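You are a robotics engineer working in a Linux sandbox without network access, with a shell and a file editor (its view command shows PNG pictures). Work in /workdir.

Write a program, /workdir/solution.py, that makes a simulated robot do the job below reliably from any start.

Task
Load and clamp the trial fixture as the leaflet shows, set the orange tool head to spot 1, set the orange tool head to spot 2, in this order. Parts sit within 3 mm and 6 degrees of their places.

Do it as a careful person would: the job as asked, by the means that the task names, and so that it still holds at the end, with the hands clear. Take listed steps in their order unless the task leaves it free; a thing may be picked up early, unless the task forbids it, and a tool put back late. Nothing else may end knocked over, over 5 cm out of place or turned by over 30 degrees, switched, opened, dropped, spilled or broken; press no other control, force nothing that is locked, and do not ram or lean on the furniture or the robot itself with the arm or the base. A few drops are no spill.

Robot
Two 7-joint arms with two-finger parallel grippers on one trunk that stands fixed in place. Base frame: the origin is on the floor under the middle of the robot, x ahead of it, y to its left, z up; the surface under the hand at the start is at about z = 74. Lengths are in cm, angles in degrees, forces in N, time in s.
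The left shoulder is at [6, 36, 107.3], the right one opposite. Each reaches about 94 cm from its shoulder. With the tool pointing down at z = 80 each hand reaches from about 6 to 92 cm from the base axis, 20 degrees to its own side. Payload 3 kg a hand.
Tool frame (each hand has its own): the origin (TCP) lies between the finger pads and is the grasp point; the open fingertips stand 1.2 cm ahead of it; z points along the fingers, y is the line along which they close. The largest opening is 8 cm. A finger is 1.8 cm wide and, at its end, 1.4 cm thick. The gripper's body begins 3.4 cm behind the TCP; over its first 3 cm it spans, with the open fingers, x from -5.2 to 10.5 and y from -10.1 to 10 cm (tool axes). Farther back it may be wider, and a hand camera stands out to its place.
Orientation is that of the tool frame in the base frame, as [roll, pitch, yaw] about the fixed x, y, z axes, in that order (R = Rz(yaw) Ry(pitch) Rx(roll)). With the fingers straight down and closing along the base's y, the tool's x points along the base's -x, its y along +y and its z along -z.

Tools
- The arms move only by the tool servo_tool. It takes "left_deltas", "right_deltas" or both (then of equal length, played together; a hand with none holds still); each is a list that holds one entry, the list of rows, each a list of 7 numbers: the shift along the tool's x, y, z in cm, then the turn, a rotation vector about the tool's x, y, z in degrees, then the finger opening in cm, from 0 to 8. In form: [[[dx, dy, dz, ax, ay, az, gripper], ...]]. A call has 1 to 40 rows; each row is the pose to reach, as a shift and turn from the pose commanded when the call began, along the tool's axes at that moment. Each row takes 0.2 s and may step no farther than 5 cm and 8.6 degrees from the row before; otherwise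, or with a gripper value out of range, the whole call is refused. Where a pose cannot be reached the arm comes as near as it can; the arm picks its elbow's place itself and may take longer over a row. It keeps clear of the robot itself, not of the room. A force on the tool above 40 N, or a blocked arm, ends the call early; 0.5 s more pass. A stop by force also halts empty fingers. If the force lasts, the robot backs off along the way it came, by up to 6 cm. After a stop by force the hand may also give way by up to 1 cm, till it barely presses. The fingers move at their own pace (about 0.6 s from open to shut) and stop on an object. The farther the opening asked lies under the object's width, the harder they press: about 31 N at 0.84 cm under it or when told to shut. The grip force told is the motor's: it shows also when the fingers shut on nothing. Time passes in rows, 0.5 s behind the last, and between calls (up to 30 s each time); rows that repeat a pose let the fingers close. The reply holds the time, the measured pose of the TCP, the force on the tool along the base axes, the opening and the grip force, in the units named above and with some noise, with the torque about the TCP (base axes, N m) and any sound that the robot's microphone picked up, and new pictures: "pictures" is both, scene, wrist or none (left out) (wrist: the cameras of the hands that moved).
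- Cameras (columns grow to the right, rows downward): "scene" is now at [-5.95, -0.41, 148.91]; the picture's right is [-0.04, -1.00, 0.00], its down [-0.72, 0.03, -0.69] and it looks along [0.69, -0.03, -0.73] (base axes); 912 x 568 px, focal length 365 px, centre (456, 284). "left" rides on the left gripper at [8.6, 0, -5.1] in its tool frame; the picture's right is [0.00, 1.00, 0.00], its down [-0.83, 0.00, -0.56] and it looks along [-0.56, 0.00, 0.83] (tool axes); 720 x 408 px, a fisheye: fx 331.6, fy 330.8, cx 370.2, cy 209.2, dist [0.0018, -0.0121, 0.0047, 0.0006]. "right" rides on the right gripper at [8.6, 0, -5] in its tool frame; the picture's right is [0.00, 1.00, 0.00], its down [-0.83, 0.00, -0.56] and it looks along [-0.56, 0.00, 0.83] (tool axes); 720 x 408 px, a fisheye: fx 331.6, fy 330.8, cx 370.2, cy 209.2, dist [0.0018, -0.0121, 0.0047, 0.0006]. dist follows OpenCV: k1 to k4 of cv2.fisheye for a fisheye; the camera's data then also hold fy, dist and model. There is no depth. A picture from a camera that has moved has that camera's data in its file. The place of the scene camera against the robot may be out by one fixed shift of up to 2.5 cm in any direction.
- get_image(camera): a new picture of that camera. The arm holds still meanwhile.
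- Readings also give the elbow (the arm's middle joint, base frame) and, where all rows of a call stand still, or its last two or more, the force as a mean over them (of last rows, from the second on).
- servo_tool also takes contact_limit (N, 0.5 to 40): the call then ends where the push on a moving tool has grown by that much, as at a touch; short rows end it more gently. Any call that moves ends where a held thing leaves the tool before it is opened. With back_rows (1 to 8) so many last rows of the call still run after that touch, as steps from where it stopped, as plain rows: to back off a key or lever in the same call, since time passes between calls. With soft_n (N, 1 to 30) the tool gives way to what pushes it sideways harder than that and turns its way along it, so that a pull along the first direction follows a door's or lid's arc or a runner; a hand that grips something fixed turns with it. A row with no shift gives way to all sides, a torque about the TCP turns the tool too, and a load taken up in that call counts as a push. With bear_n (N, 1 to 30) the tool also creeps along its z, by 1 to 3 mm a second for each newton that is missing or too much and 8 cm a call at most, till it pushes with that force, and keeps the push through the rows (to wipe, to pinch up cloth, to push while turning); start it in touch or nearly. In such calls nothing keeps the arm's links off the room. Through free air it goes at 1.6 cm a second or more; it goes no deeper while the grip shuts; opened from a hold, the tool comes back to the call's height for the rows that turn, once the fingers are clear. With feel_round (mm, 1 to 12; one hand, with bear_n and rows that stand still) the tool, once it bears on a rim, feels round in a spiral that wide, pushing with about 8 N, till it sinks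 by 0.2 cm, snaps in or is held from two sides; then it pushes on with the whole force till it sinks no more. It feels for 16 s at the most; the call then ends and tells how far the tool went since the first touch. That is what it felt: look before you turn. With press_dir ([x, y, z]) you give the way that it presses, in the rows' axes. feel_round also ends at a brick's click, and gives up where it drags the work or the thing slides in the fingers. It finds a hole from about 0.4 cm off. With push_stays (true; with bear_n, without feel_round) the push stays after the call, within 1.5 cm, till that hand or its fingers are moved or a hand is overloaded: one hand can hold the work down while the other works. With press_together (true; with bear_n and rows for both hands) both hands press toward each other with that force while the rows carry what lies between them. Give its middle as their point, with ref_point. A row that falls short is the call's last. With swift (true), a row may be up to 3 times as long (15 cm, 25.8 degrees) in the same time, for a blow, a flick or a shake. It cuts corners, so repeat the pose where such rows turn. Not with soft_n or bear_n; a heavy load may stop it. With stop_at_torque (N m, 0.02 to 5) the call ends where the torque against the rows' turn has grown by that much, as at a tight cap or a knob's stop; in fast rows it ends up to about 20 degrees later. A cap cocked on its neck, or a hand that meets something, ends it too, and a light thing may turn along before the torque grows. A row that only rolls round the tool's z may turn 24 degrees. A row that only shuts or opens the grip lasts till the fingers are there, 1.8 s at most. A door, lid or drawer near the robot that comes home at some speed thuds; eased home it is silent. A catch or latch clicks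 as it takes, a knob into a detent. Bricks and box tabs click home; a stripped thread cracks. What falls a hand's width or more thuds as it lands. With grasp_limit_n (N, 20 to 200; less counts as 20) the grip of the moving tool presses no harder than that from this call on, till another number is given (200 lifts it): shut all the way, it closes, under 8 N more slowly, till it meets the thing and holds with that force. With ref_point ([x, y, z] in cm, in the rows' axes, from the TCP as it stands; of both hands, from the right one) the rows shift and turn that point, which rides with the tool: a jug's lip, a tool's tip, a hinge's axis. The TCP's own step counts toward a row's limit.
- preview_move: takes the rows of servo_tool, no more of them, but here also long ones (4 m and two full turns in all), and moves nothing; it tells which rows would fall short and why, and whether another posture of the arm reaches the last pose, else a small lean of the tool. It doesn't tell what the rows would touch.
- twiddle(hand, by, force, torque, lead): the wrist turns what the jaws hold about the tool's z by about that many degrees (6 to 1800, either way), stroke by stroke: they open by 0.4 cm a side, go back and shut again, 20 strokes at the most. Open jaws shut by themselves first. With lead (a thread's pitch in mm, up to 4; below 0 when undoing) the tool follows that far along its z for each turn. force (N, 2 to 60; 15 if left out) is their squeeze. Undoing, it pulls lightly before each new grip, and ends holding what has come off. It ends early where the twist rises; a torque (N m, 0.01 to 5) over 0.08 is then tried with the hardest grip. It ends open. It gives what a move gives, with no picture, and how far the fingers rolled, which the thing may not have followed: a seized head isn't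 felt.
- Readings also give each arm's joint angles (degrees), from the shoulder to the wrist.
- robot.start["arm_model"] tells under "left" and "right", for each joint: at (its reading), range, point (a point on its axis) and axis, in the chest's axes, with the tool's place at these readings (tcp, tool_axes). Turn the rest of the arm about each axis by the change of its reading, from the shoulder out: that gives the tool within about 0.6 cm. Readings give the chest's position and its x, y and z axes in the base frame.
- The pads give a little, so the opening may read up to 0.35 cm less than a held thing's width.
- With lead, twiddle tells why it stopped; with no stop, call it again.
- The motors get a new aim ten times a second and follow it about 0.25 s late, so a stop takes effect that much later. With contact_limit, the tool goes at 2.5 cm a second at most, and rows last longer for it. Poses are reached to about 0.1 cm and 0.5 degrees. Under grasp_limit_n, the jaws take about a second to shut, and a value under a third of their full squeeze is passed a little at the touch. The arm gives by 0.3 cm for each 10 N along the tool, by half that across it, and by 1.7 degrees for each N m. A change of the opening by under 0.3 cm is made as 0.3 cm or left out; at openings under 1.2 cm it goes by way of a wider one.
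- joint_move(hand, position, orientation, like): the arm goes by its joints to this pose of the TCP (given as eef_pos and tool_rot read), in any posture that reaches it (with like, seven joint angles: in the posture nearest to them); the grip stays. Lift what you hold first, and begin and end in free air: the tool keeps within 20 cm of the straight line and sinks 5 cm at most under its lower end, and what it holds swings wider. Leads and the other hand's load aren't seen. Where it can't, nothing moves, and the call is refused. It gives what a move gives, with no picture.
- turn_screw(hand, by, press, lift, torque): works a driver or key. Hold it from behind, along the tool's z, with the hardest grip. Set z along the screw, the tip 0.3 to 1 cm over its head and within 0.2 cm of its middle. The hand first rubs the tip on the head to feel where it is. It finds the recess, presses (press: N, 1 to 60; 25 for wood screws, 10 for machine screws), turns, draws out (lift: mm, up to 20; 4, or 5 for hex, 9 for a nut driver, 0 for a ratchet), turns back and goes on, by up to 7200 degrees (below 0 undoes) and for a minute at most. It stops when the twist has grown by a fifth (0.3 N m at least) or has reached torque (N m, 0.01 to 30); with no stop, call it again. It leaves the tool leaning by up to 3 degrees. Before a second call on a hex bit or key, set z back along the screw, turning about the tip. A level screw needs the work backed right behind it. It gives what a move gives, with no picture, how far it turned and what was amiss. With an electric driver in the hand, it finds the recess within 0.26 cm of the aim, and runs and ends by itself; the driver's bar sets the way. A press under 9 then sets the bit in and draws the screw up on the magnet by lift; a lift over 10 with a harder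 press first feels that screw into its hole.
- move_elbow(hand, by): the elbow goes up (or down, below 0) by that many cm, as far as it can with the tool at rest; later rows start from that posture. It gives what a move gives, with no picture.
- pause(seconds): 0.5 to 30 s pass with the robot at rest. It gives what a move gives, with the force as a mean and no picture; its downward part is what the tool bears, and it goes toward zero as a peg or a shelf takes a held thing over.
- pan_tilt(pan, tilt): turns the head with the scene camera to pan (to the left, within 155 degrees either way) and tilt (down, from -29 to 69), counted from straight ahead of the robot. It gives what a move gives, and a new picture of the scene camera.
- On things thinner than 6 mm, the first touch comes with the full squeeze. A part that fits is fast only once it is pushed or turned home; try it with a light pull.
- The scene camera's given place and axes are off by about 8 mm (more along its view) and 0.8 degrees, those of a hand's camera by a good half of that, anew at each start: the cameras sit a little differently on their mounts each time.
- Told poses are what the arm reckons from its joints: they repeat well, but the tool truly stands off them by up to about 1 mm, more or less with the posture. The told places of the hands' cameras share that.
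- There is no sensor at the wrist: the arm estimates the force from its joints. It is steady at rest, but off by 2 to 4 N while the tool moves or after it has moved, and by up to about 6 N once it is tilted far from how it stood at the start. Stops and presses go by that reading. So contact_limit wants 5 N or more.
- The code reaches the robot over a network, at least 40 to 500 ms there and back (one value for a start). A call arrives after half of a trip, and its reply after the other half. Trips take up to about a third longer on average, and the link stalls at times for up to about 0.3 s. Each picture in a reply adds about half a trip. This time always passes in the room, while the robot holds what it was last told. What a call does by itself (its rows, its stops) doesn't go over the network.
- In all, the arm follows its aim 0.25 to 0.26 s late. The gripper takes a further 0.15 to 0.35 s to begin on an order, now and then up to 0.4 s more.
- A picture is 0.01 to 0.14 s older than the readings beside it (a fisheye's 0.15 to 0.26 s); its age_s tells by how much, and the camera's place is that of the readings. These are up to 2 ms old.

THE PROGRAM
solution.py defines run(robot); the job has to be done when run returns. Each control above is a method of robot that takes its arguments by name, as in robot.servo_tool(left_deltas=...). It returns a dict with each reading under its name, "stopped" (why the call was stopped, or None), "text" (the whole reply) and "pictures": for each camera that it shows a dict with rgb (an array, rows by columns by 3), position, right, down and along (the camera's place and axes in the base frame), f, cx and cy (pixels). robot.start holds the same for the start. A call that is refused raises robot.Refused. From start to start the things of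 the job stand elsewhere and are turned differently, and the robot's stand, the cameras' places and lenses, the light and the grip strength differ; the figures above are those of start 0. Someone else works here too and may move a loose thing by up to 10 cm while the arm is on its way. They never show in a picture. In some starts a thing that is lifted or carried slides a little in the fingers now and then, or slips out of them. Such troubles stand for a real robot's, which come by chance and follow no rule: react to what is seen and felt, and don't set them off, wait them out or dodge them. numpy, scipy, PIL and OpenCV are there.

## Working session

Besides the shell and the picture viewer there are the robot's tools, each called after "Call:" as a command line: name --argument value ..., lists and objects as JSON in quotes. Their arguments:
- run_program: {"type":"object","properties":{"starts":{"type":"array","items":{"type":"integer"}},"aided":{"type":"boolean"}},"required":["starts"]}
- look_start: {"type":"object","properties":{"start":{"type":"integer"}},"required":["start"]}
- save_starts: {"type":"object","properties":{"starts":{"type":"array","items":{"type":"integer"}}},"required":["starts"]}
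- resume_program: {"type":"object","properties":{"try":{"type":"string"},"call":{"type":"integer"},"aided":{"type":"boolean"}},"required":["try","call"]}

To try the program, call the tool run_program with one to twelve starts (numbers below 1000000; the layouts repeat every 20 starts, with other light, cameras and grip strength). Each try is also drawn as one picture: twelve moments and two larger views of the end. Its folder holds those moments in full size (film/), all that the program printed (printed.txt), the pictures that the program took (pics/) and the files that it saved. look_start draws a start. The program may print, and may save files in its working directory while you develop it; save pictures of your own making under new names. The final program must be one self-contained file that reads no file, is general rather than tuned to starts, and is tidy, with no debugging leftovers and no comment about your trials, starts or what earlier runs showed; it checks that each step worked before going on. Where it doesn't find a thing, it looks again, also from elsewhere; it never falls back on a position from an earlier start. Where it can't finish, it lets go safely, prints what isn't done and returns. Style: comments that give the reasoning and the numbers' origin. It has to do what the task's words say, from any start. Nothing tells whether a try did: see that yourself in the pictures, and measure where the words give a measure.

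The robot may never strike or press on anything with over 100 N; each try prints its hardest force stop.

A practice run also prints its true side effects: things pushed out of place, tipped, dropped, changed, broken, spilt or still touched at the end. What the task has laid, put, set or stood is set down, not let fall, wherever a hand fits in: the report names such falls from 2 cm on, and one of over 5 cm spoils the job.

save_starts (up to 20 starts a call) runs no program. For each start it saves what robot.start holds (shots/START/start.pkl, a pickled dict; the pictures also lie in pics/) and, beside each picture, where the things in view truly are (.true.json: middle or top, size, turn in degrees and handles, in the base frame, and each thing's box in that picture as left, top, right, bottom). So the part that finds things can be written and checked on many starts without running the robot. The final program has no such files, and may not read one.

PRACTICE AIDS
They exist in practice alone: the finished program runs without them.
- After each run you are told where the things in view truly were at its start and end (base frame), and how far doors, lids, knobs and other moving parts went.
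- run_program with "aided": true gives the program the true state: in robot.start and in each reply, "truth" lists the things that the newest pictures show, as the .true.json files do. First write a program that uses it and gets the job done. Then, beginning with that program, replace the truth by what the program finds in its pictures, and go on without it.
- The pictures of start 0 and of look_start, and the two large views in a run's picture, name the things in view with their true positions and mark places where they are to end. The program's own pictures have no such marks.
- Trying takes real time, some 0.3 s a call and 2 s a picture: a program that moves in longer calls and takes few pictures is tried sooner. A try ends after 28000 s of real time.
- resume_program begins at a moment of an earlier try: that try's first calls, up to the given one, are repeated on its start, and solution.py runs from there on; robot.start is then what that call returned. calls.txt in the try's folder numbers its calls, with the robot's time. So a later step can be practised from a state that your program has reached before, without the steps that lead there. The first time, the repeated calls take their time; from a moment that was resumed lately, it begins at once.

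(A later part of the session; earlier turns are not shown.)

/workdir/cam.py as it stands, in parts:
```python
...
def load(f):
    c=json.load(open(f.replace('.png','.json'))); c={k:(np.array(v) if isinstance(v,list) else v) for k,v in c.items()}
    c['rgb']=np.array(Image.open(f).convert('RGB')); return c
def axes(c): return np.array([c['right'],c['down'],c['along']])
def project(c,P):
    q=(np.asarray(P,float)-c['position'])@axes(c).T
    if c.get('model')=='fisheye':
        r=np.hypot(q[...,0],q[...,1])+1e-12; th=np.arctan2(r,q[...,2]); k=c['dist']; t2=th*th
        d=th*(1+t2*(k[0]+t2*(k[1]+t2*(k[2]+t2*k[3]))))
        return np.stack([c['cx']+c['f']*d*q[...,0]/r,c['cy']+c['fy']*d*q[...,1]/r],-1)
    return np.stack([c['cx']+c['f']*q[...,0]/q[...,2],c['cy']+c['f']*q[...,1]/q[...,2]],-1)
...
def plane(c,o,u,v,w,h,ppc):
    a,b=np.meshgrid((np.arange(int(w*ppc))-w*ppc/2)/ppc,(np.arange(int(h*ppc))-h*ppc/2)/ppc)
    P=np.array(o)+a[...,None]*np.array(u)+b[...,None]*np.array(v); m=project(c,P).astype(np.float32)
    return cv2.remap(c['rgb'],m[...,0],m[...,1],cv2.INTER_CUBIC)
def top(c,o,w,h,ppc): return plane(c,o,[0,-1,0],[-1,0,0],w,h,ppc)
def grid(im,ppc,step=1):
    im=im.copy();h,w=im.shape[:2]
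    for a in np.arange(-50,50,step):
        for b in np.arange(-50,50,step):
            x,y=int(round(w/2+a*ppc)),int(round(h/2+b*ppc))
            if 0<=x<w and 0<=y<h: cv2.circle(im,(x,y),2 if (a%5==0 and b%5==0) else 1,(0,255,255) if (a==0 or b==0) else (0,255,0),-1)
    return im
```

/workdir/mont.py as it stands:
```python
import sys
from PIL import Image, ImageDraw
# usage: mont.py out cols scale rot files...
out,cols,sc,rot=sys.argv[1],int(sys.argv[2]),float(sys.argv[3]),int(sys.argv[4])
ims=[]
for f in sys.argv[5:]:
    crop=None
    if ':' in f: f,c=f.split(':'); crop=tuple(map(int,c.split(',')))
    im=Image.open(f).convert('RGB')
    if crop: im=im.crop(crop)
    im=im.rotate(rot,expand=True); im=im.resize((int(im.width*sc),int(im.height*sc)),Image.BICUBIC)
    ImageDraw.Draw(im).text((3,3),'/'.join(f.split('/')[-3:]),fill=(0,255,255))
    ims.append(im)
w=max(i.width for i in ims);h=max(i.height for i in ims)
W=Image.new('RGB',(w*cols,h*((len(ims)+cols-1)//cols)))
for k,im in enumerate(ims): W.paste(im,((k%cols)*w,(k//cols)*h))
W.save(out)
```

Call:
run_program --starts '[13]'

```text
start 13: the program ran to its end; ended at 53 s after 28 calls; force stops 0; side effects: none; picture: runs/005_start13/film.png
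truly, at the start (base frame, cm): locating pin middle [75.6, -16.2, 76.1], turned -58.0 degrees; seat bracket middle [60.1, 58.3, 76.0], turned 46.0 degrees; locating pin middle [45.4, -6.7, 76.1], turned -160.0 degrees; seat bracket middle [41.8, 23.0, 76.0], turned -129.0 degrees; short cross member middle [64.2, -4.4, 74.8], turned -168.0 degrees; black weld nut middle [50.2, -17.3, 77.1], turned -85.0 degrees; black weld nut middle [50.8, -23.3, 77.1], turned -68.0 degrees; black weld nut middle [56.2, -16.8, 77.1], turned -51.0 degrees; black weld nut middle [56.7, -22.7, 77.1], turned -34.0 degrees; orange tool head middle [64.5, 42.5, 84.5], slid to 0.0 (shut 0.0, open 34.5); left toggle clamp middle [48.5, 23.5, 81.8], turned to 85.0 degrees (shut 0.0, open 85.0); grey parts board middle [56.5, -19.8, 75.3], turned -85.0 degrees; right toggle clamp middle [48.5, 10.5, 81.8], turned to 85.0 degrees (shut 0.0, open 85.0)
truly, at the end (base frame, cm): locating pin middle [75.6, -16.2, 76.1], turned -58.0 degrees; seat bracket middle [60.1, 58.3, 76.0], turned 46.0 degrees; locating pin middle [45.4, -6.7, 76.1], turned -160.0 degrees; seat bracket middle [41.8, 23.0, 76.0], turned -129.0 degrees; short cross member middle [64.2, -4.4, 74.8], turned -168.0 degrees; black weld nut middle [50.2, -17.3, 77.1], turned -85.0 degrees; black weld nut middle [50.8, -23.3, 77.1], turned -68.0 degrees; black weld nut middle [56.2, -16.8, 77.1], turned -51.0 degrees; black weld nut middle [56.7, -22.7, 77.1], turned -34.0 degrees; orange tool head middle [64.5, 42.5, 84.5], slid to 0.0 (shut 0.0, open 34.5); left toggle clamp middle [48.5, 23.5, 81.8], turned to 85.0 degrees (shut 0.0, open 85.0); right toggle clamp middle [48.5, 10.5, 81.8], turned to 85.0 degrees (shut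 0.0, open 85.0)
truly, parts that move: orange tool head slides from 0 (shut) to 345 (open) mm: 0 at the start, 0 to 0 on the way, 0 at the end; left toggle clamp turns from 0 (shut) to 85 (open) degrees: 85 at the start, 85 to 85 on the way, 85 at the end; right toggle clamp turns from 0 (shut) to 85 (open) degrees: 85 at the start, 85 to 85 on the way, 85 at the end
30.4 cmd [59.48 17.   93.48] at [59.46 17.   93.57] [180.0, -10.0, 0.0] f [ 0.3 -1.3 -0.4] w 8.0 [128.9, -35.0, -106.4, 125.9, -54.6, 46.3, -123.3]
left t 33.4 cmd [ 54.  10. 102.] at [ 53.97   9.91 102.02] [179.9, -0.1, 90.2] f [ 0.4 -0.3 -1.1] w 8.0 [131.9, -14.0, -100.5, 122.5, -16.8, 56.0, -49.2]
STOP None
left t 35.1 cmd [64.53 -6.27 89.52] at [60.26  0.35 94.58] [-179.5, -14.7, 96.0] f [-0.6 -0.1 -0.3] w 8.0 [163.7, -76.7, -90.2, 87.1, -79.7, 104.9, -13.6]
STOP None
left t 35.9 cmd [56.52 -8.95 82.6 ] at [60.21  0.36 94.55] [-179.6, -14.7, 95.9] f [-0.5 -1.2  0.1] w 8.0 [163.6, -77.9, -89.1, 87.2, -81.0, 105.9, -13.4]
STOP None
left t 36.8 cmd [ 52.06 -19.35  85.23] at [60.23  0.31 94.53] [-179.6, -14.8, 95.9] f [ 0.  -1.   0.2] w 8.0 [163.8, -76.5, -90.5, 87.0, -79.5, 104.7, -13.7]
left t 38.8 cmd [44.99 -4.39 83.02] at [45.01 -4.46 83.  ] [-179.8, 19.9, 100.3] f [-0.3  0.4 -0.6] w 8.0 [144.2, -82.7, -102.9, 126.9, -96.1, 55.8, 12.5]
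left t 40.9 cmd [43.98 -5.01 81.46] at [43.95 -5.13 81.46] [180.0, 35.0, 130.3] f [-1.5  0.9 -0.1] w 8.0 [143.6, -82.9, -107.6, 133.1, -129.2, 51.6, 62.7]
left t 43.1 cmd [44.33 -6.51 83.32] at [44.32 -6.61 83.37] [-179.9, 10.1, 170.4] f [-0.1  0.5 -1.9] w 8.0 [156.1, -83.4, -97.3, 121.0, -98.3, 79.9, 88.7]
STOP None
left t 44.3 cmd [ 51.66 -18.88  85.23] at [ 47.06 -11.1   84.01] [179.9, 6.2, 166.7] f [ 0.  -0.1 -1.6] w 8.0 [163.8, -96.4, -89.8, 108.5, -102.1, 91.1, 78.7]
left t 45.9 cmd [44.  0. 98.] at [4.395e+01 3.000e-02 9.798e+01] [-179.7, 0.1, -179.9] f [ 0.5 -0.5 -1.9] w 8.0 [145.0, -80.7, -78.8, 123.7, -76.1, 93.7, 90.2]
left t 48.1 cmd [42.41 22.65 90.63] at [42.43 22.67 90.62] [-180.0, -20.0, 139.7] f [ 1.2 -1.4 -0.8] w 8.0 [115.3, -81.0, -84.4, 137.5, -68.8, 103.9, 33.7]
left t 50.7 cmd [37.45 21.34 89.87] at [37.46 21.36 89.8 ] [-179.7, -0.2, -160.2] f [-0.4  0.1  0. ] w 8.0 [98.7, -81.7, -83.7, 158.1, -80.9, 84.4, 96.6]
left t 52.4 cmd [ 44.  20. 108.] at [ 43.96  20.04 108.04] [-179.8, 0.1, -179.9] f [ 0.1 -1.7 -1.2] w 8.0 [110.6, -78.2, -60.9, 136.1, -60.4, 100.3, 72.6]
{'stopped': None, 'text': 'left hand would fall short: row 2 (row 2: the arm is stretched; short by 18.8 cm and 0.0 degrees; no clear posture reaches the last pose from here)', 'left hand would fall short': 'row 2 (row 2: the arm is stretched; short by 18.8 cm and 0.0 degrees; no clear posture reaches the last pose from here)', 'pictures': {}}
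{'stopped': None, 'text': 'every row is in reach', 'every row is in reach': '', 'pictures': {}}
```

```bash
cd /workdir; head -15 runs/005_start13/printed.txt | sed 's/cmd.*at//; s/f \[.*w 8.0//'; P=runs/005_start13/pics; F=($(ls $P/*.png | tail -n +4)); echo ${F[@]##*/}; python3 mont.py pics/a.png 3 0.9 180 ${F[@]:0:18}
```

```text
right t 2.0  [ 44.98 -49.95 112.04] [179.8, 0.1, -180.0]  [-3.0, -26.4, -14.9, 137.2, -6.8, 68.5, -13.9]
left t 4.0  [60.2  16.99 97.34] [-179.9, -29.8, 179.8]  [9.1, 28.1, 8.8, 91.9, 4.7, 88.7, 16.5]
left t 5.8  [52.44 16.98 92.89] [179.9, -0.3, -179.8]  [12.6, 4.7, 9.7, 136.0, -1.2, 39.7, 23.3]
left t 7.5  [59.52 24.97 86.82] [-179.7, -19.8, 179.7]  [5.5, 26.1, 5.4, 111.7, 1.7, 61.8, 9.5]
left t 9.3  [59.49  8.96 86.83] [179.8, -19.9, 180.0]  [15.8, 33.7, 10.0, 99.6, 2.9, 65.3, 23.4]
left t 12.0  [54.82  4.78 92.86] [-179.9, -0.1, -119.9]  [31.7, 15.8, 0.9, 120.3, -0.3, 43.9, 92.9]
left t 14.1  [53.85  5.16 89.4 ] [179.9, 30.1, -95.0]  [86.5, 39.3, -52.1, 109.6, 5.6, 61.4, 118.6]
left t 16.2  [57.06 14.4  94.42] [-179.9, -9.9, -95.1]  [70.9, 15.5, -50.8, 126.0, 30.9, 45.3, 84.1]
left t 18.2  [56.6  34.79 97.36] [-180.0, 24.9, -94.8]  [87.5, 10.2, -80.5, 133.3, -20.2, 47.8, 106.2]
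left t 21.0  [ 53.93  16.93 102.03] [180.0, 0.2, 179.8]  [136.1, 5.1, -115.1, 129.1, 5.7, 53.0, 17.3]
left t 23.6  [55.35 20.29 97.16] [-180.0, -10.0, 120.1]  [138.8, -12.8, -117.5, 124.6, -20.5, 59.2, -26.4]
left t 25.7  [54.23 15.96 92.59] [180.0, 15.1, 89.9]  [125.4, -23.9, -106.8, 135.8, -15.1, 33.4, -61.5]
left t 27.9  [58.7  10.67 93.49] [179.9, -10.0, 50.1]  [150.2, -30.5, -118.2, 117.7, -46.6, 54.7, -71.5]
left t 30.4  [59.46 17.   93.57] [180.0, -10.0, 0.0]  [128.9, -35.0, -106.4, 125.9, -54.6, 46.3, -123.3]
left t 33.4  [ 53.97   9.91 102.02] [179.9, -0.1, 90.2]  [131.9, -14.0, -100.5, 122.5, -16.8, 56.0, -49.2]
002_left.png 003_left.png 005_left.png 006_left.png 007_left.png 009_left.png 010_left.png 011_left.png 014_left.png 016_left.png 017_left.png 018_left.png 021_left.png 022_left.png 024_left.png 025_left.png 026_left.png 027_left.png 029_left.png 031_left.png 032_left.png
```

View /workdir/pics/a.png

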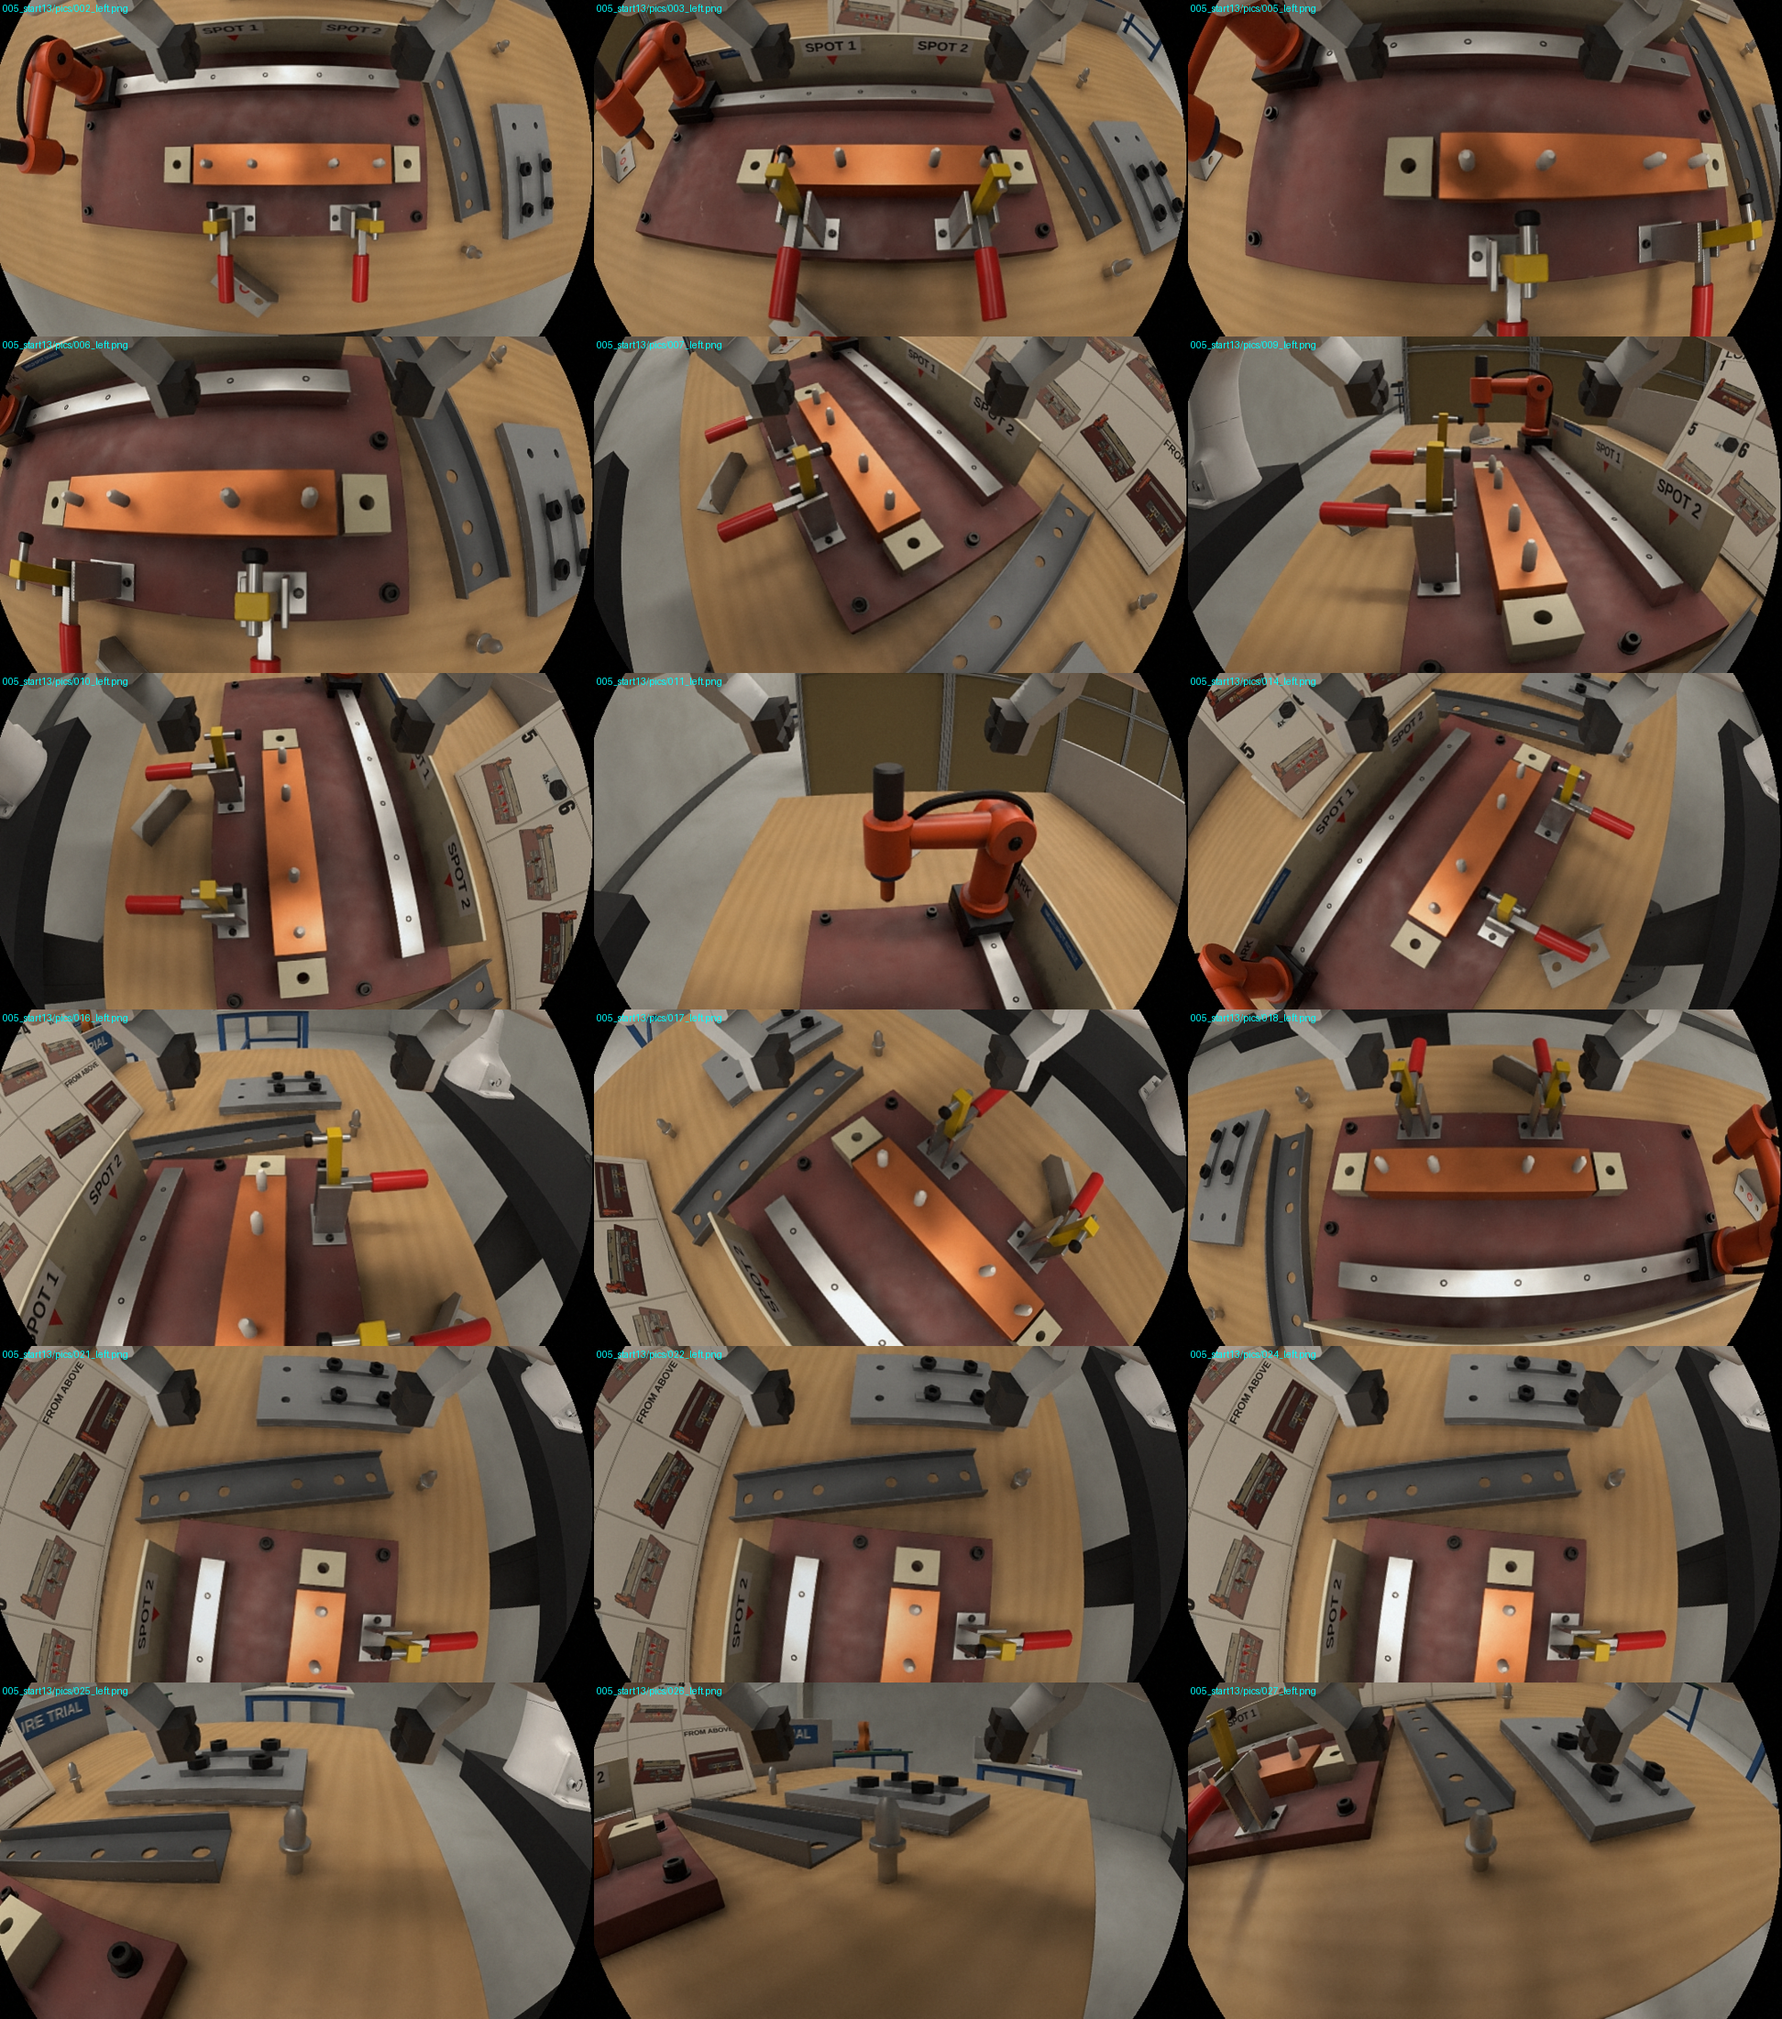

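```bash
cd /workdir; python3 -c "
from cam import *
P='runs/005_start13/pics/'
a=load(P+'002_left.png');b=load(P+'018_left.png')
ims=[grid(top(c,[61.3,22,77.9],52,30,30),30) for c in (a,b)]
Image.fromarray(np.vstack(ims)).save('pics/a.png')
"

```

```text
(no output)
```

View /workdir/pics/a.png

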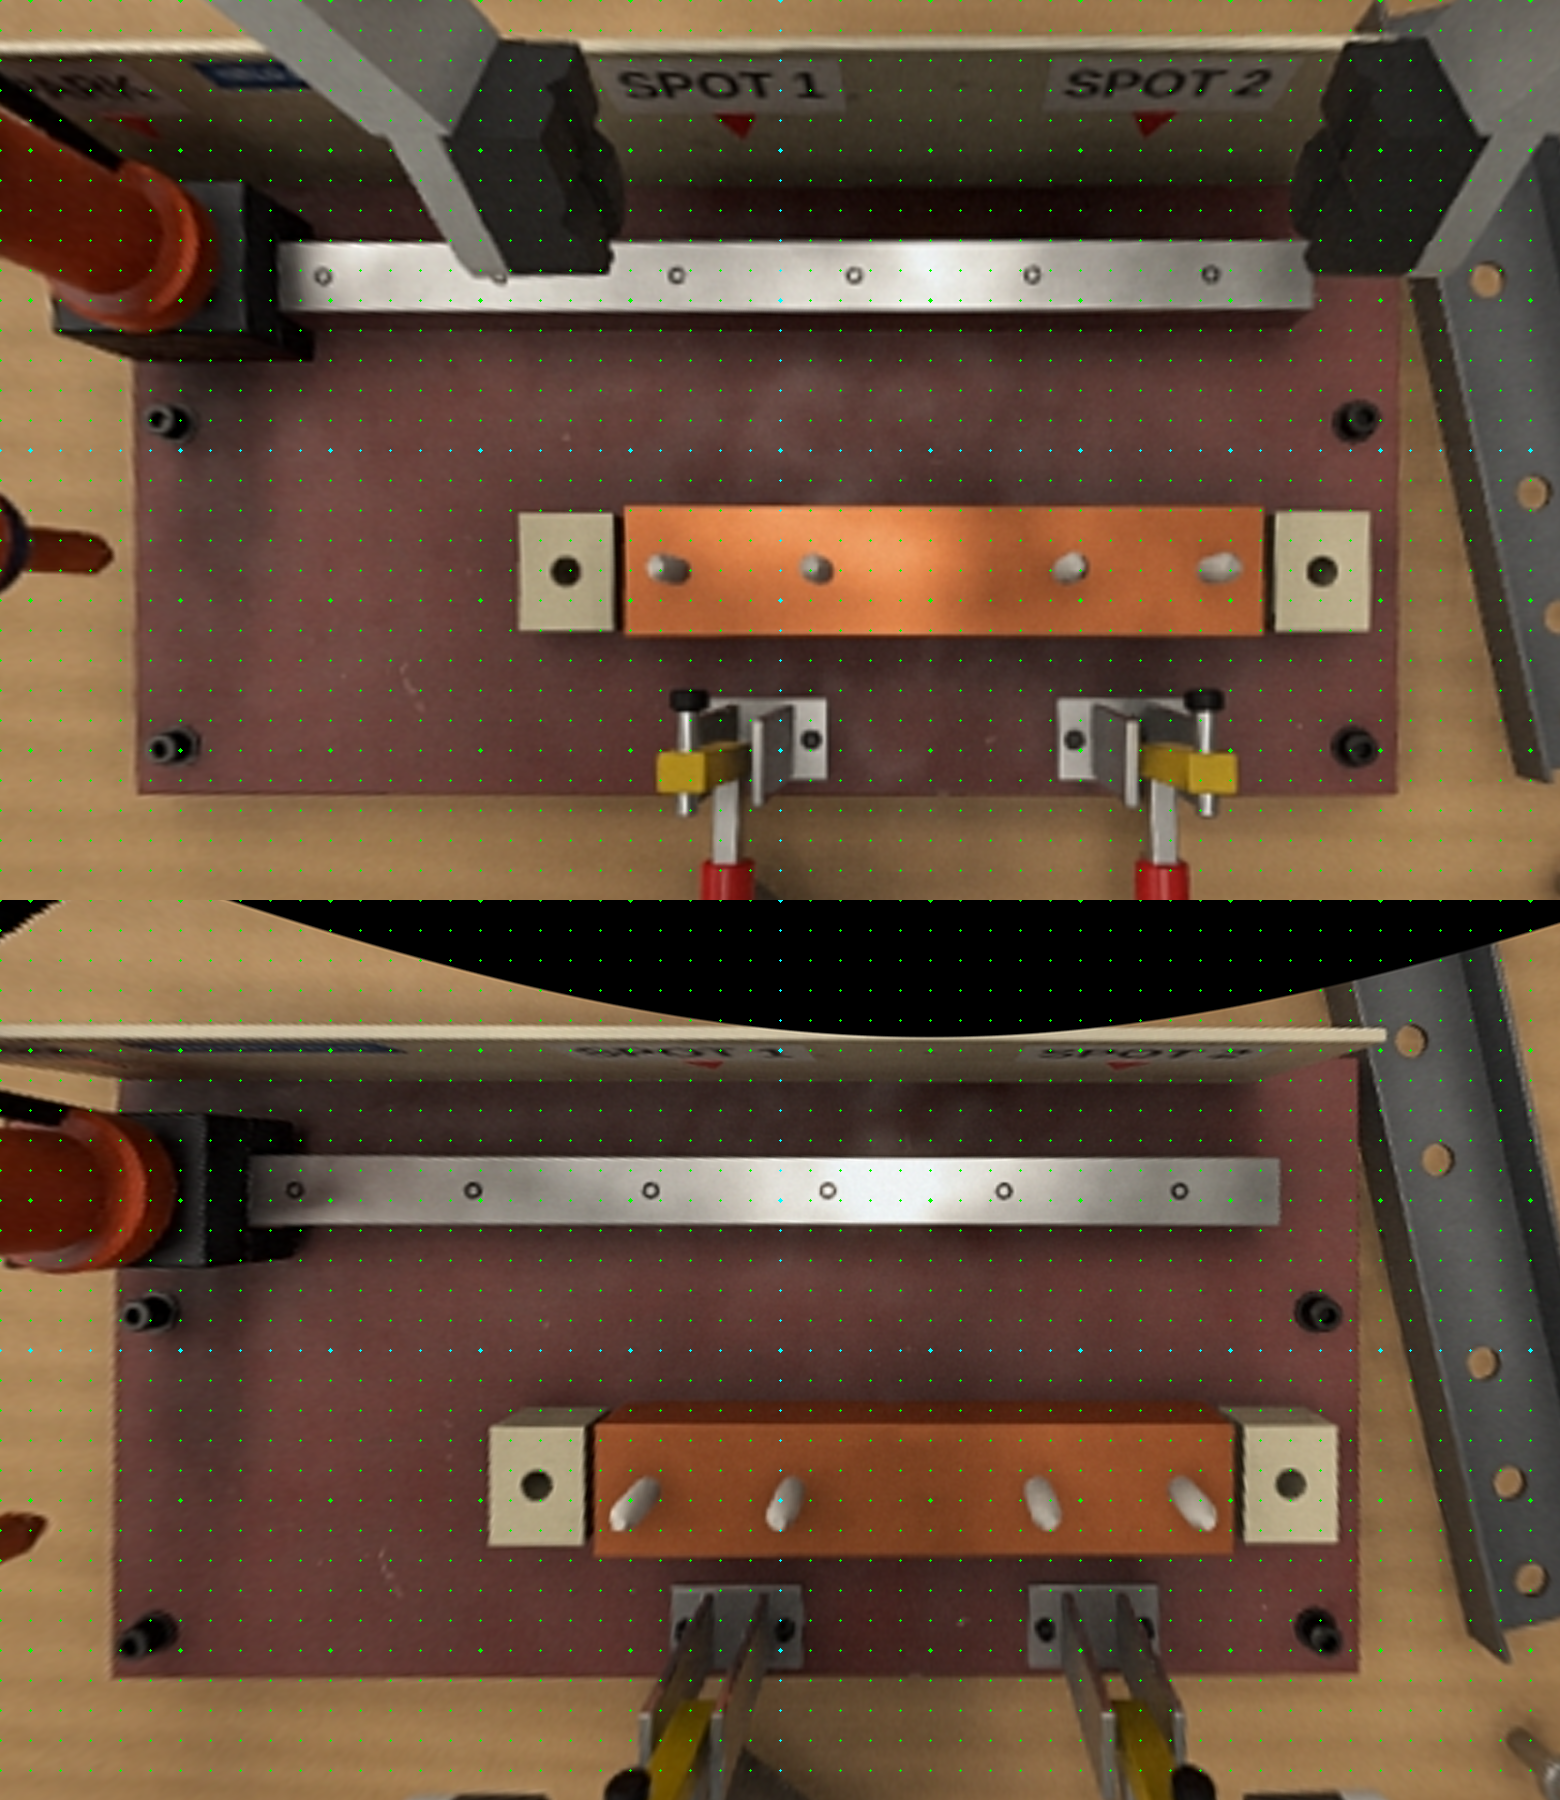

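```bash
cd /workdir; cat > ba.py <<'E'
from cam import *
import pickle
from scipy.optimize import least_squares
from scipy.spatial.transform import Rotation as Rot
def seg(a,b,n):
    a,b=np.array(a,float),np.array(b,float); t=((np.arange(n)+1)/(n+1))[:,None]
    return np.hstack([a+t*(b-a),np.tile((b-a)/np.linalg.norm(b-a),(n,1))])
def rect(x0,x1,y0,y1,z,nx,ny):
    return np.vstack([seg([x0,y0,z],[x1,y0,z],nx),seg([x1,y0,z],[x1,y1,z],ny),seg([x1,y1,z],[x0,y1,z],nx),seg([x0,y1,z],[x0,y0,z],ny)])
def circ(x,y,z,r,n):
    a=np.arange(n)*2*np.pi/n; return np.stack([x+r*np.cos(a),y+r*np.sin(a),z+0*a,-np.sin(a),np.cos(a),0*a],1)
def fix(c,d):
    c=dict(c);A=axes(c); c['position']=c['position']+np.array(d[:3])@A
    U,_,V=np.linalg.svd(A);A=U@V
    A=Rot.from_rotvec(d[3:6],degrees=True).as_matrix().T@A; c['right'],c['down'],c['along']=A
    if len(d)>6: c['f']=c['f']+d[6];c['fy']=c['fy']+d[7];c['cx']=c['cx']+d[8];c['cy']=c['cy']+d[9]
    return c
def match(c,M,rng):
    u=project(c,M[:,:3]); t=project(c,M[:,:3]+.01*M[:,3:])-u; t/=np.linalg.norm(t,axis=1,keepdims=True)+1e-12; n=np.stack([t[:,1],-t[:,0]],1)
    s=np.arange(-rng-1.5,rng+1.51,.5); img=c['rgb'].astype(np.float32)
    pr=0
    for k in (-1,0,1):
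        m=(u[:,None]+s[None,:,None]*n[:,None]+k*t[:,None]).astype(np.float32); pr=pr+cv2.remap(img,m[...,0],m[...,1],cv2.INTER_CUBIC)/3
    g=np.linalg.norm(pr[:,4:]+pr[:,3:-1]-pr[:,1:-3]-pr[:,:-4],axis=2)/3; s=s[2:-2]
    i=g[:,1:-1].argmax(1)+1; r=np.arange(len(i)); a,b,cc=g[r,i-1],g[r,i],g[r,i+1]
    ok=(b>=a)&(b>=cc)&(b>4)&(u[:,0]>20)&(u[:,0]<700)&(u[:,1]>8)&(u[:,1]<300)&(np.hypot(u[:,0]-370,u[:,1]-209)<335)
    off=s[i]+.5*np.clip(.5*(a-cc)/(a-2*b+cc-1e-9),-1,1)
    return u+off[:,None]*n,n,ok
def solve(par,free,model,cams,ranges,camfix):
    for rng in ranges:
        ms=[match(camfix(par,k,c),model(par,k),rng) for k,c in enumerate(cams)]
        def res(x,split=False):
            p=dict(par); p.update(zip(free,x))
            o=[(((project(camfix(p,k,c),model(p,k)[:,:3])-m[0])*m[1]).sum(1))[m[2]] for k,(c,m) in enumerate(zip(cams,ms))]
            return o if split else np.concatenate(o+[[p[f]/.02 for f in free if f.startswith('v')]])
        r=least_squares(res,[par[f] for f in free],loss='cauchy',f_scale=max(.3,rng/8)); par.update(zip(free,r.x))
        print(rng,[np.median(np.abs(e)).round(2).item() if len(e) else None for e in res(r.x,True)])
    return par
def draw(c,M,sc=2):
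    im=cv2.resize(c['rgb'],None,fx=sc,fy=sc,interpolation=cv2.INTER_CUBIC)
    for u in project(c,M[:,:3]): cv2.circle(im,(int(round((u[0]+.5)*sc-.5)),int(round((u[1]+.5)*sc-.5))),1,(0,255,0),-1)
    return im
def place(M,x,y,z,yaw):
    R=Rot.from_euler('z',yaw,degrees=True).as_matrix(); return np.hstack([M[:,:3]@R.T+[x,y,z],M[:,3:]@R.T])
def model(p,k):
    g=lambda *n:[p[i] for i in n]
    M=[rect(-p['bw'],p['bw'],s*p['by']-p['bl'],s*p['by']+p['bl'],p['bz'],8,6) for s in(-1,1)]+[circ(0,s*p['by'],p['bz'],p['br'],12) for s in(-1,1)]
    M+=[rect(-p['cw'],p['cw'],-p['cl'],p['cl'],p['cz'],6,30),rect(p['px0'],p['px1'],p['py0'],p['py1'],p['pz'],20,30)[np.r_[0:20,58:100]],
        seg([p['rx0'],-12,p['rz']],[p['rx0'],22,p['rz']],25),seg([p['rx1'],-12,p['rz']],[p['rx1'],22,p['rz']],25),seg([p['rx0'],p['ry'],p['rz']],[p['rx1'],p['ry'],p['rz']],4)]
    return place(np.vstack(M),p['X'],p['Y'],0,p['yaw'])
if __name__=='__main__':
    log=pickle.load(open('runs/005_start13/meas.pkl','rb')); cams=[l['pic'] for l in log[:13]]
    par=dict(X=57.3,Y=17,yaw=0,bw=2,bl=1.6,by=12.6,bz=77.9,br=.52,cw=2.1,cl=10.5,cz=78.2,px0=-8.2,px1=15,py0=-16.2,py1=28.8,pz=75.6,rx0=8.85,rx1=11.15,rz=77.5,ry=-12.5,
      c0=.5,c1=-.2,c2=0,c3=0,c4=0,c5=0,c6=0,c7=0,c8=0,c9=0)
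    for k in range(13):
        for j in range(6): par[f'v{k}_{j}']=0
    cf=lambda p,k,c:fix(c,[p[f'c{i}']+p.get(f'v{k}_{i}',0) for i in range(10)])
    C=[f'c{i}' for i in range(6)]
    geo=[k for k in par if not k.startswith('v') and not k[1:].isdigit()]
    solve(par,C+['X','Y'],model,cams,[10,6],cf)
    solve(par,C+geo,model,cams,[5,3,2,2],cf); print({k:round(float(v),3) for k,v in par.items() if k[0]!='v'})
    p2=solve(dict(par),C+geo+['c6','c7','c8','c9'],model,cams,[2,2],cf); print({k:round(float(v),3) for k,v in p2.items() if k[0]!='v'})
    pickle.dump(p2,open('par13.pkl','wb'))
    p3=solve(dict(p2),C+geo+['c6','c7','c8','c9']+[k for k in par if k[0]=='v' and k[-1] in '012'],model,cams,[2],cf); print({k:round(float(v),3) for k,v in p3.items() if v})
    for l in log:
        A=axes(l['pic']); print((l['R'].T@(l['pic']['position']-l['p'])).round(2),Rot.from_matrix(l['R'].T@A.T).as_euler('xyz',degrees=True).round(2))
E
python3 ba.py
```

```text
10 [1.3, 1.77, 1.61, 0.87, 1.27, 1.12, 0.53, 2.0, 1.06, 1.41, 0.93, 1.28, 0.57]
6 [1.15, 1.45, 1.64, 0.56, 1.24, 1.02, 0.36, 2.04, 0.95, 1.17, 0.84, 1.15, 0.52]
5 [0.5, 0.3, 0.46, 0.19, 0.24, 0.4, 0.23, 0.4, 0.35, 0.26, 0.62, 0.17, 0.51]
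3 [0.46, 0.23, 0.37, 0.16, 0.22, 0.43, 0.26, 0.58, 0.36, 0.18, 0.64, 0.19, 0.52]
2 [0.47, 0.22, 0.34, 0.15, 0.18, 0.41, 0.25, 0.59, 0.38, 0.2, 0.54, 0.18, 0.58]
2 [0.45, 0.22, 0.34, 0.16, 0.18, 0.39, 0.25, 0.57, 0.38, 0.19, 0.55, 0.18, 0.56]
{'X': 56.971, 'Y': 17.077, 'yaw': -0.129, 'bw': 1.981, 'bl': 1.588, 'by': 12.761, 'bz': 77.566, 'br': 0.513, 'cw': 2.149, 'cl': 10.636, 'cz': 77.877, 'px0': -7.972, 'px1': 13.139, 'py0': -16.402, 'py1': 29.406, 'pz': 75.573, 'rx0': 8.799, 'rx1': 11.094, 'rz': 77.548, 'ry': -12.401, 'c0': 0.288, 'c1': -0.117, 'c2': -0.159, 'c3': 0.329, 'c4': 0.331, 'c5': 0.121, 'c6': 0.0, 'c7': 0.0, 'c8': 0.0, 'c9': 0.0}
2 [0.41, 0.2, 0.29, 0.14, 0.21, 0.38, 0.26, 0.38, 0.41, 0.2, 0.53, 0.21, 0.51]
2 [0.4, 0.21, 0.31, 0.14, 0.22, 0.38, 0.26, 0.41, 0.42, 0.19, 0.52, 0.21, 0.48]
{'X': 56.972, 'Y': 17.081, 'yaw': -0.13, 'bw': 1.986, 'bl': 1.588, 'by': 12.765, 'bz': 77.558, 'br': 0.513, 'cw': 2.152, 'cl': 10.645, 'cz': 77.875, 'px0': -7.982, 'px1': 12.96, 'py0': -16.417, 'py1': 29.415, 'pz': 75.545, 'rx0': 8.797, 'rx1': 11.092, 'rz': 77.539, 'ry': -12.407, 'c0': 0.306, 'c1': -0.107, 'c2': -0.193, 'c3': 0.356, 'c4': 1.013, 'c5': 0.151, 'c6': 0.415, 'c7': 0.201, 'c8': 4.106, 'c9': 0.022}
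2 [0.15, 0.16, 0.13, 0.14, 0.09, 0.15, 0.17, 0.14, 0.1, 0.17, 0.14, 0.2, 0.17]
{'X': 56.961, 'Y': 17.08, 'yaw': -0.167, 'bw': 1.988, 'bl': 1.592, 'by': 12.785, 'bz': 77.531, 'br': 0.511, 'cw': 2.148, 'cl': 10.648, 'cz': 77.916, 'px0': -7.982, 'px1': 12.734, 'py0': -16.432, 'py1': 29.397, 'pz': 75.544, 'rx0': 8.834, 'rx1': 11.132, 'rz': 77.499, 'ry': -12.425, 'c0': 0.309, 'c1': -0.1, 'c2': -0.18, 'c3': 0.312, 'c4': 0.412, 'c5': 0.149, 'c6': 0.303, 'c7': -0.47, 'c8': 0.806, 'c9': 0.497, 'v0_0': 0.078, 'v0_1': -0.024, 'v0_2': 0.089, 'v1_0': 0.003, 'v1_1': 0.035, 'v1_2': 0.0, 'v2_0': 0.002, 'v2_1': -0.004, 'v2_2': -0.023, 'v3_0': -0.013, 'v3_1': 0.005, 'v3_2': 0.0, 'v4_0': -0.004, 'v4_1': 0.0, 'v4_2': -0.002, 'v5_0': 0.022, 'v5_1': -0.028, 'v5_2': 0.001, 'v6_0': -0.001, 'v6_1': 0.037, 'v6_2': 0.019, 'v7_0': -0.089, 'v7_1': -0.003, 'v7_2': 0.001, 'v8_0': 0.061, 'v8_1': -0.0, 'v8_2': 0.029, 'v9_0': -0.0, 'v9_1': 0.002, 'v9_2': -0.001, 'v10_0': -0.051, 'v10_1': 0.057, 'v10_2': -0.016, 'v11_0': 0.015, 'v11_1': 0.0, 'v11_2': 0.001, 'v12_0': -0.027, 'v12_1': 0.144, 'v12_2': -0.0}
[ 8.63  0.05 -4.95] [-3.424e+01  5.000e-02  8.996e+01]
[ 8.68  0.08 -5.  ] [-3.423e+01  8.000e-02  9.007e+01]
[ 8.67  0.07 -4.98] [-3.415e+01  5.000e-02  8.997e+01]
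[ 8.66  0.09 -4.99] [-3.418e+01  4.000e-02  8.996e+01]
[ 8.58  0.09 -4.96] [-3.432e+01  7.000e-02  9.001e+01]
[ 8.57  0.08 -4.98] [-3.429e+01  1.000e-02  8.997e+01]
[ 8.56  0.1  -5.01] [-3.431e+01 -4.000e-02  9.003e+01]
[ 8.58  0.08 -5.  ] [-3.427e+01 -4.000e-02  9.006e+01]
[ 8.67 -0.05 -4.98] [-3.416e+01  3.000e-02  9.005e+01]
[ 8.68 -0.05 -5.02] [-3.415e+01 -1.000e-02  8.997e+01]
[ 8.57 -0.08 -4.98] [-3.413e+01 -6.000e-02  9.004e+01]
[ 8.53 -0.06 -5.01] [-34.2   -0.1   90.07]
[ 8.65 -0.05 -4.97] [-3.418e+01  5.000e-02  9.006e+01]
[ 8.66 -0.05 -4.99] [-34.12  -0.    90.02]
[ 8.66 -0.06 -4.97] [-3.419e+01 -2.000e-02  9.003e+01]
[ 8.71 -0.06 -5.  ] [-3.420e+01  4.000e-02  9.007e+01]
[ 8.73 -0.01 -5.06] [-3.414e+01  1.000e-02  9.004e+01]
[ 8.7   0.04 -5.  ] [-34.16   0.1   90.03]
[ 8.71  0.06 -4.99] [-3.416e+01  6.000e-02  9.002e+01]
[ 8.71 -0.03 -4.97] [-3.416e+01  6.000e-02  8.997e+01]
[ 8.65  0.08 -5.01] [-3.429e+01  9.000e-02  9.005e+01]
```

```bash
cd /workdir; cat > m1.py <<'E'
from ba import *
P='runs/005_start13/pics/'
d=[.3,-.11,-.17,.32,.33,.13]
L=lambda n:fix(load(P+n+'_left.png'),d)
br=lambda im:np.clip(im*1.5,0,255).astype(np.uint8)
a=grid(br(plane(L('009'),[52,10.55,80],[1,0,0],[0,0,-1],24,16,40)),40)
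b=grid(br(plane(L('011'),[62,42.55,85],[1,0,0],[0,0,-1],24,22,40)),40)
c=grid(br(plane(L('003'),[57,17.05,80],[0,-1,0],[0,0,-1],24,6,40)),40)
cam=L('026');v=np.array([45.35,-6.63,0])-cam['position'];v[2]=0;v/=np.linalg.norm(v);print(cam['position'])
e=grid(br(plane(cam,[45.35,-6.63,76],[v[1],-v[0],0],[0,0,-1],4,6,120)),120,.5)
cam=L('025');v=np.array([45.35,-6.63,0])-cam['position'];v[2]=0;v/=np.linalg.norm(v);print(cam['position'])
f=grid(br(plane(cam,[45.35,-6.63,76],[v[1],-v[0],0],[0,0,-1],4,6,120)),120,.5)
g=grid(br(plane(L('003'),[71.0,17.05,80],[0,-1,0],[0,0,-1],32,12,30)),30)
h=grid(br(plane(L('014'),[71.0,17.05,80],[0,-1,0],[0,0,-1],32,12,30)),30)
Image.fromarray(np.vstack([np.hstack([np.vstack([a,c]),b]),np.hstack([e,f,np.vstack([g,h])])])).save('pics/a.png')
E
python3 m1.py
```

```text
[37.540897  2.875046 80.557892]
[43.459556  5.522074 84.749928]
```

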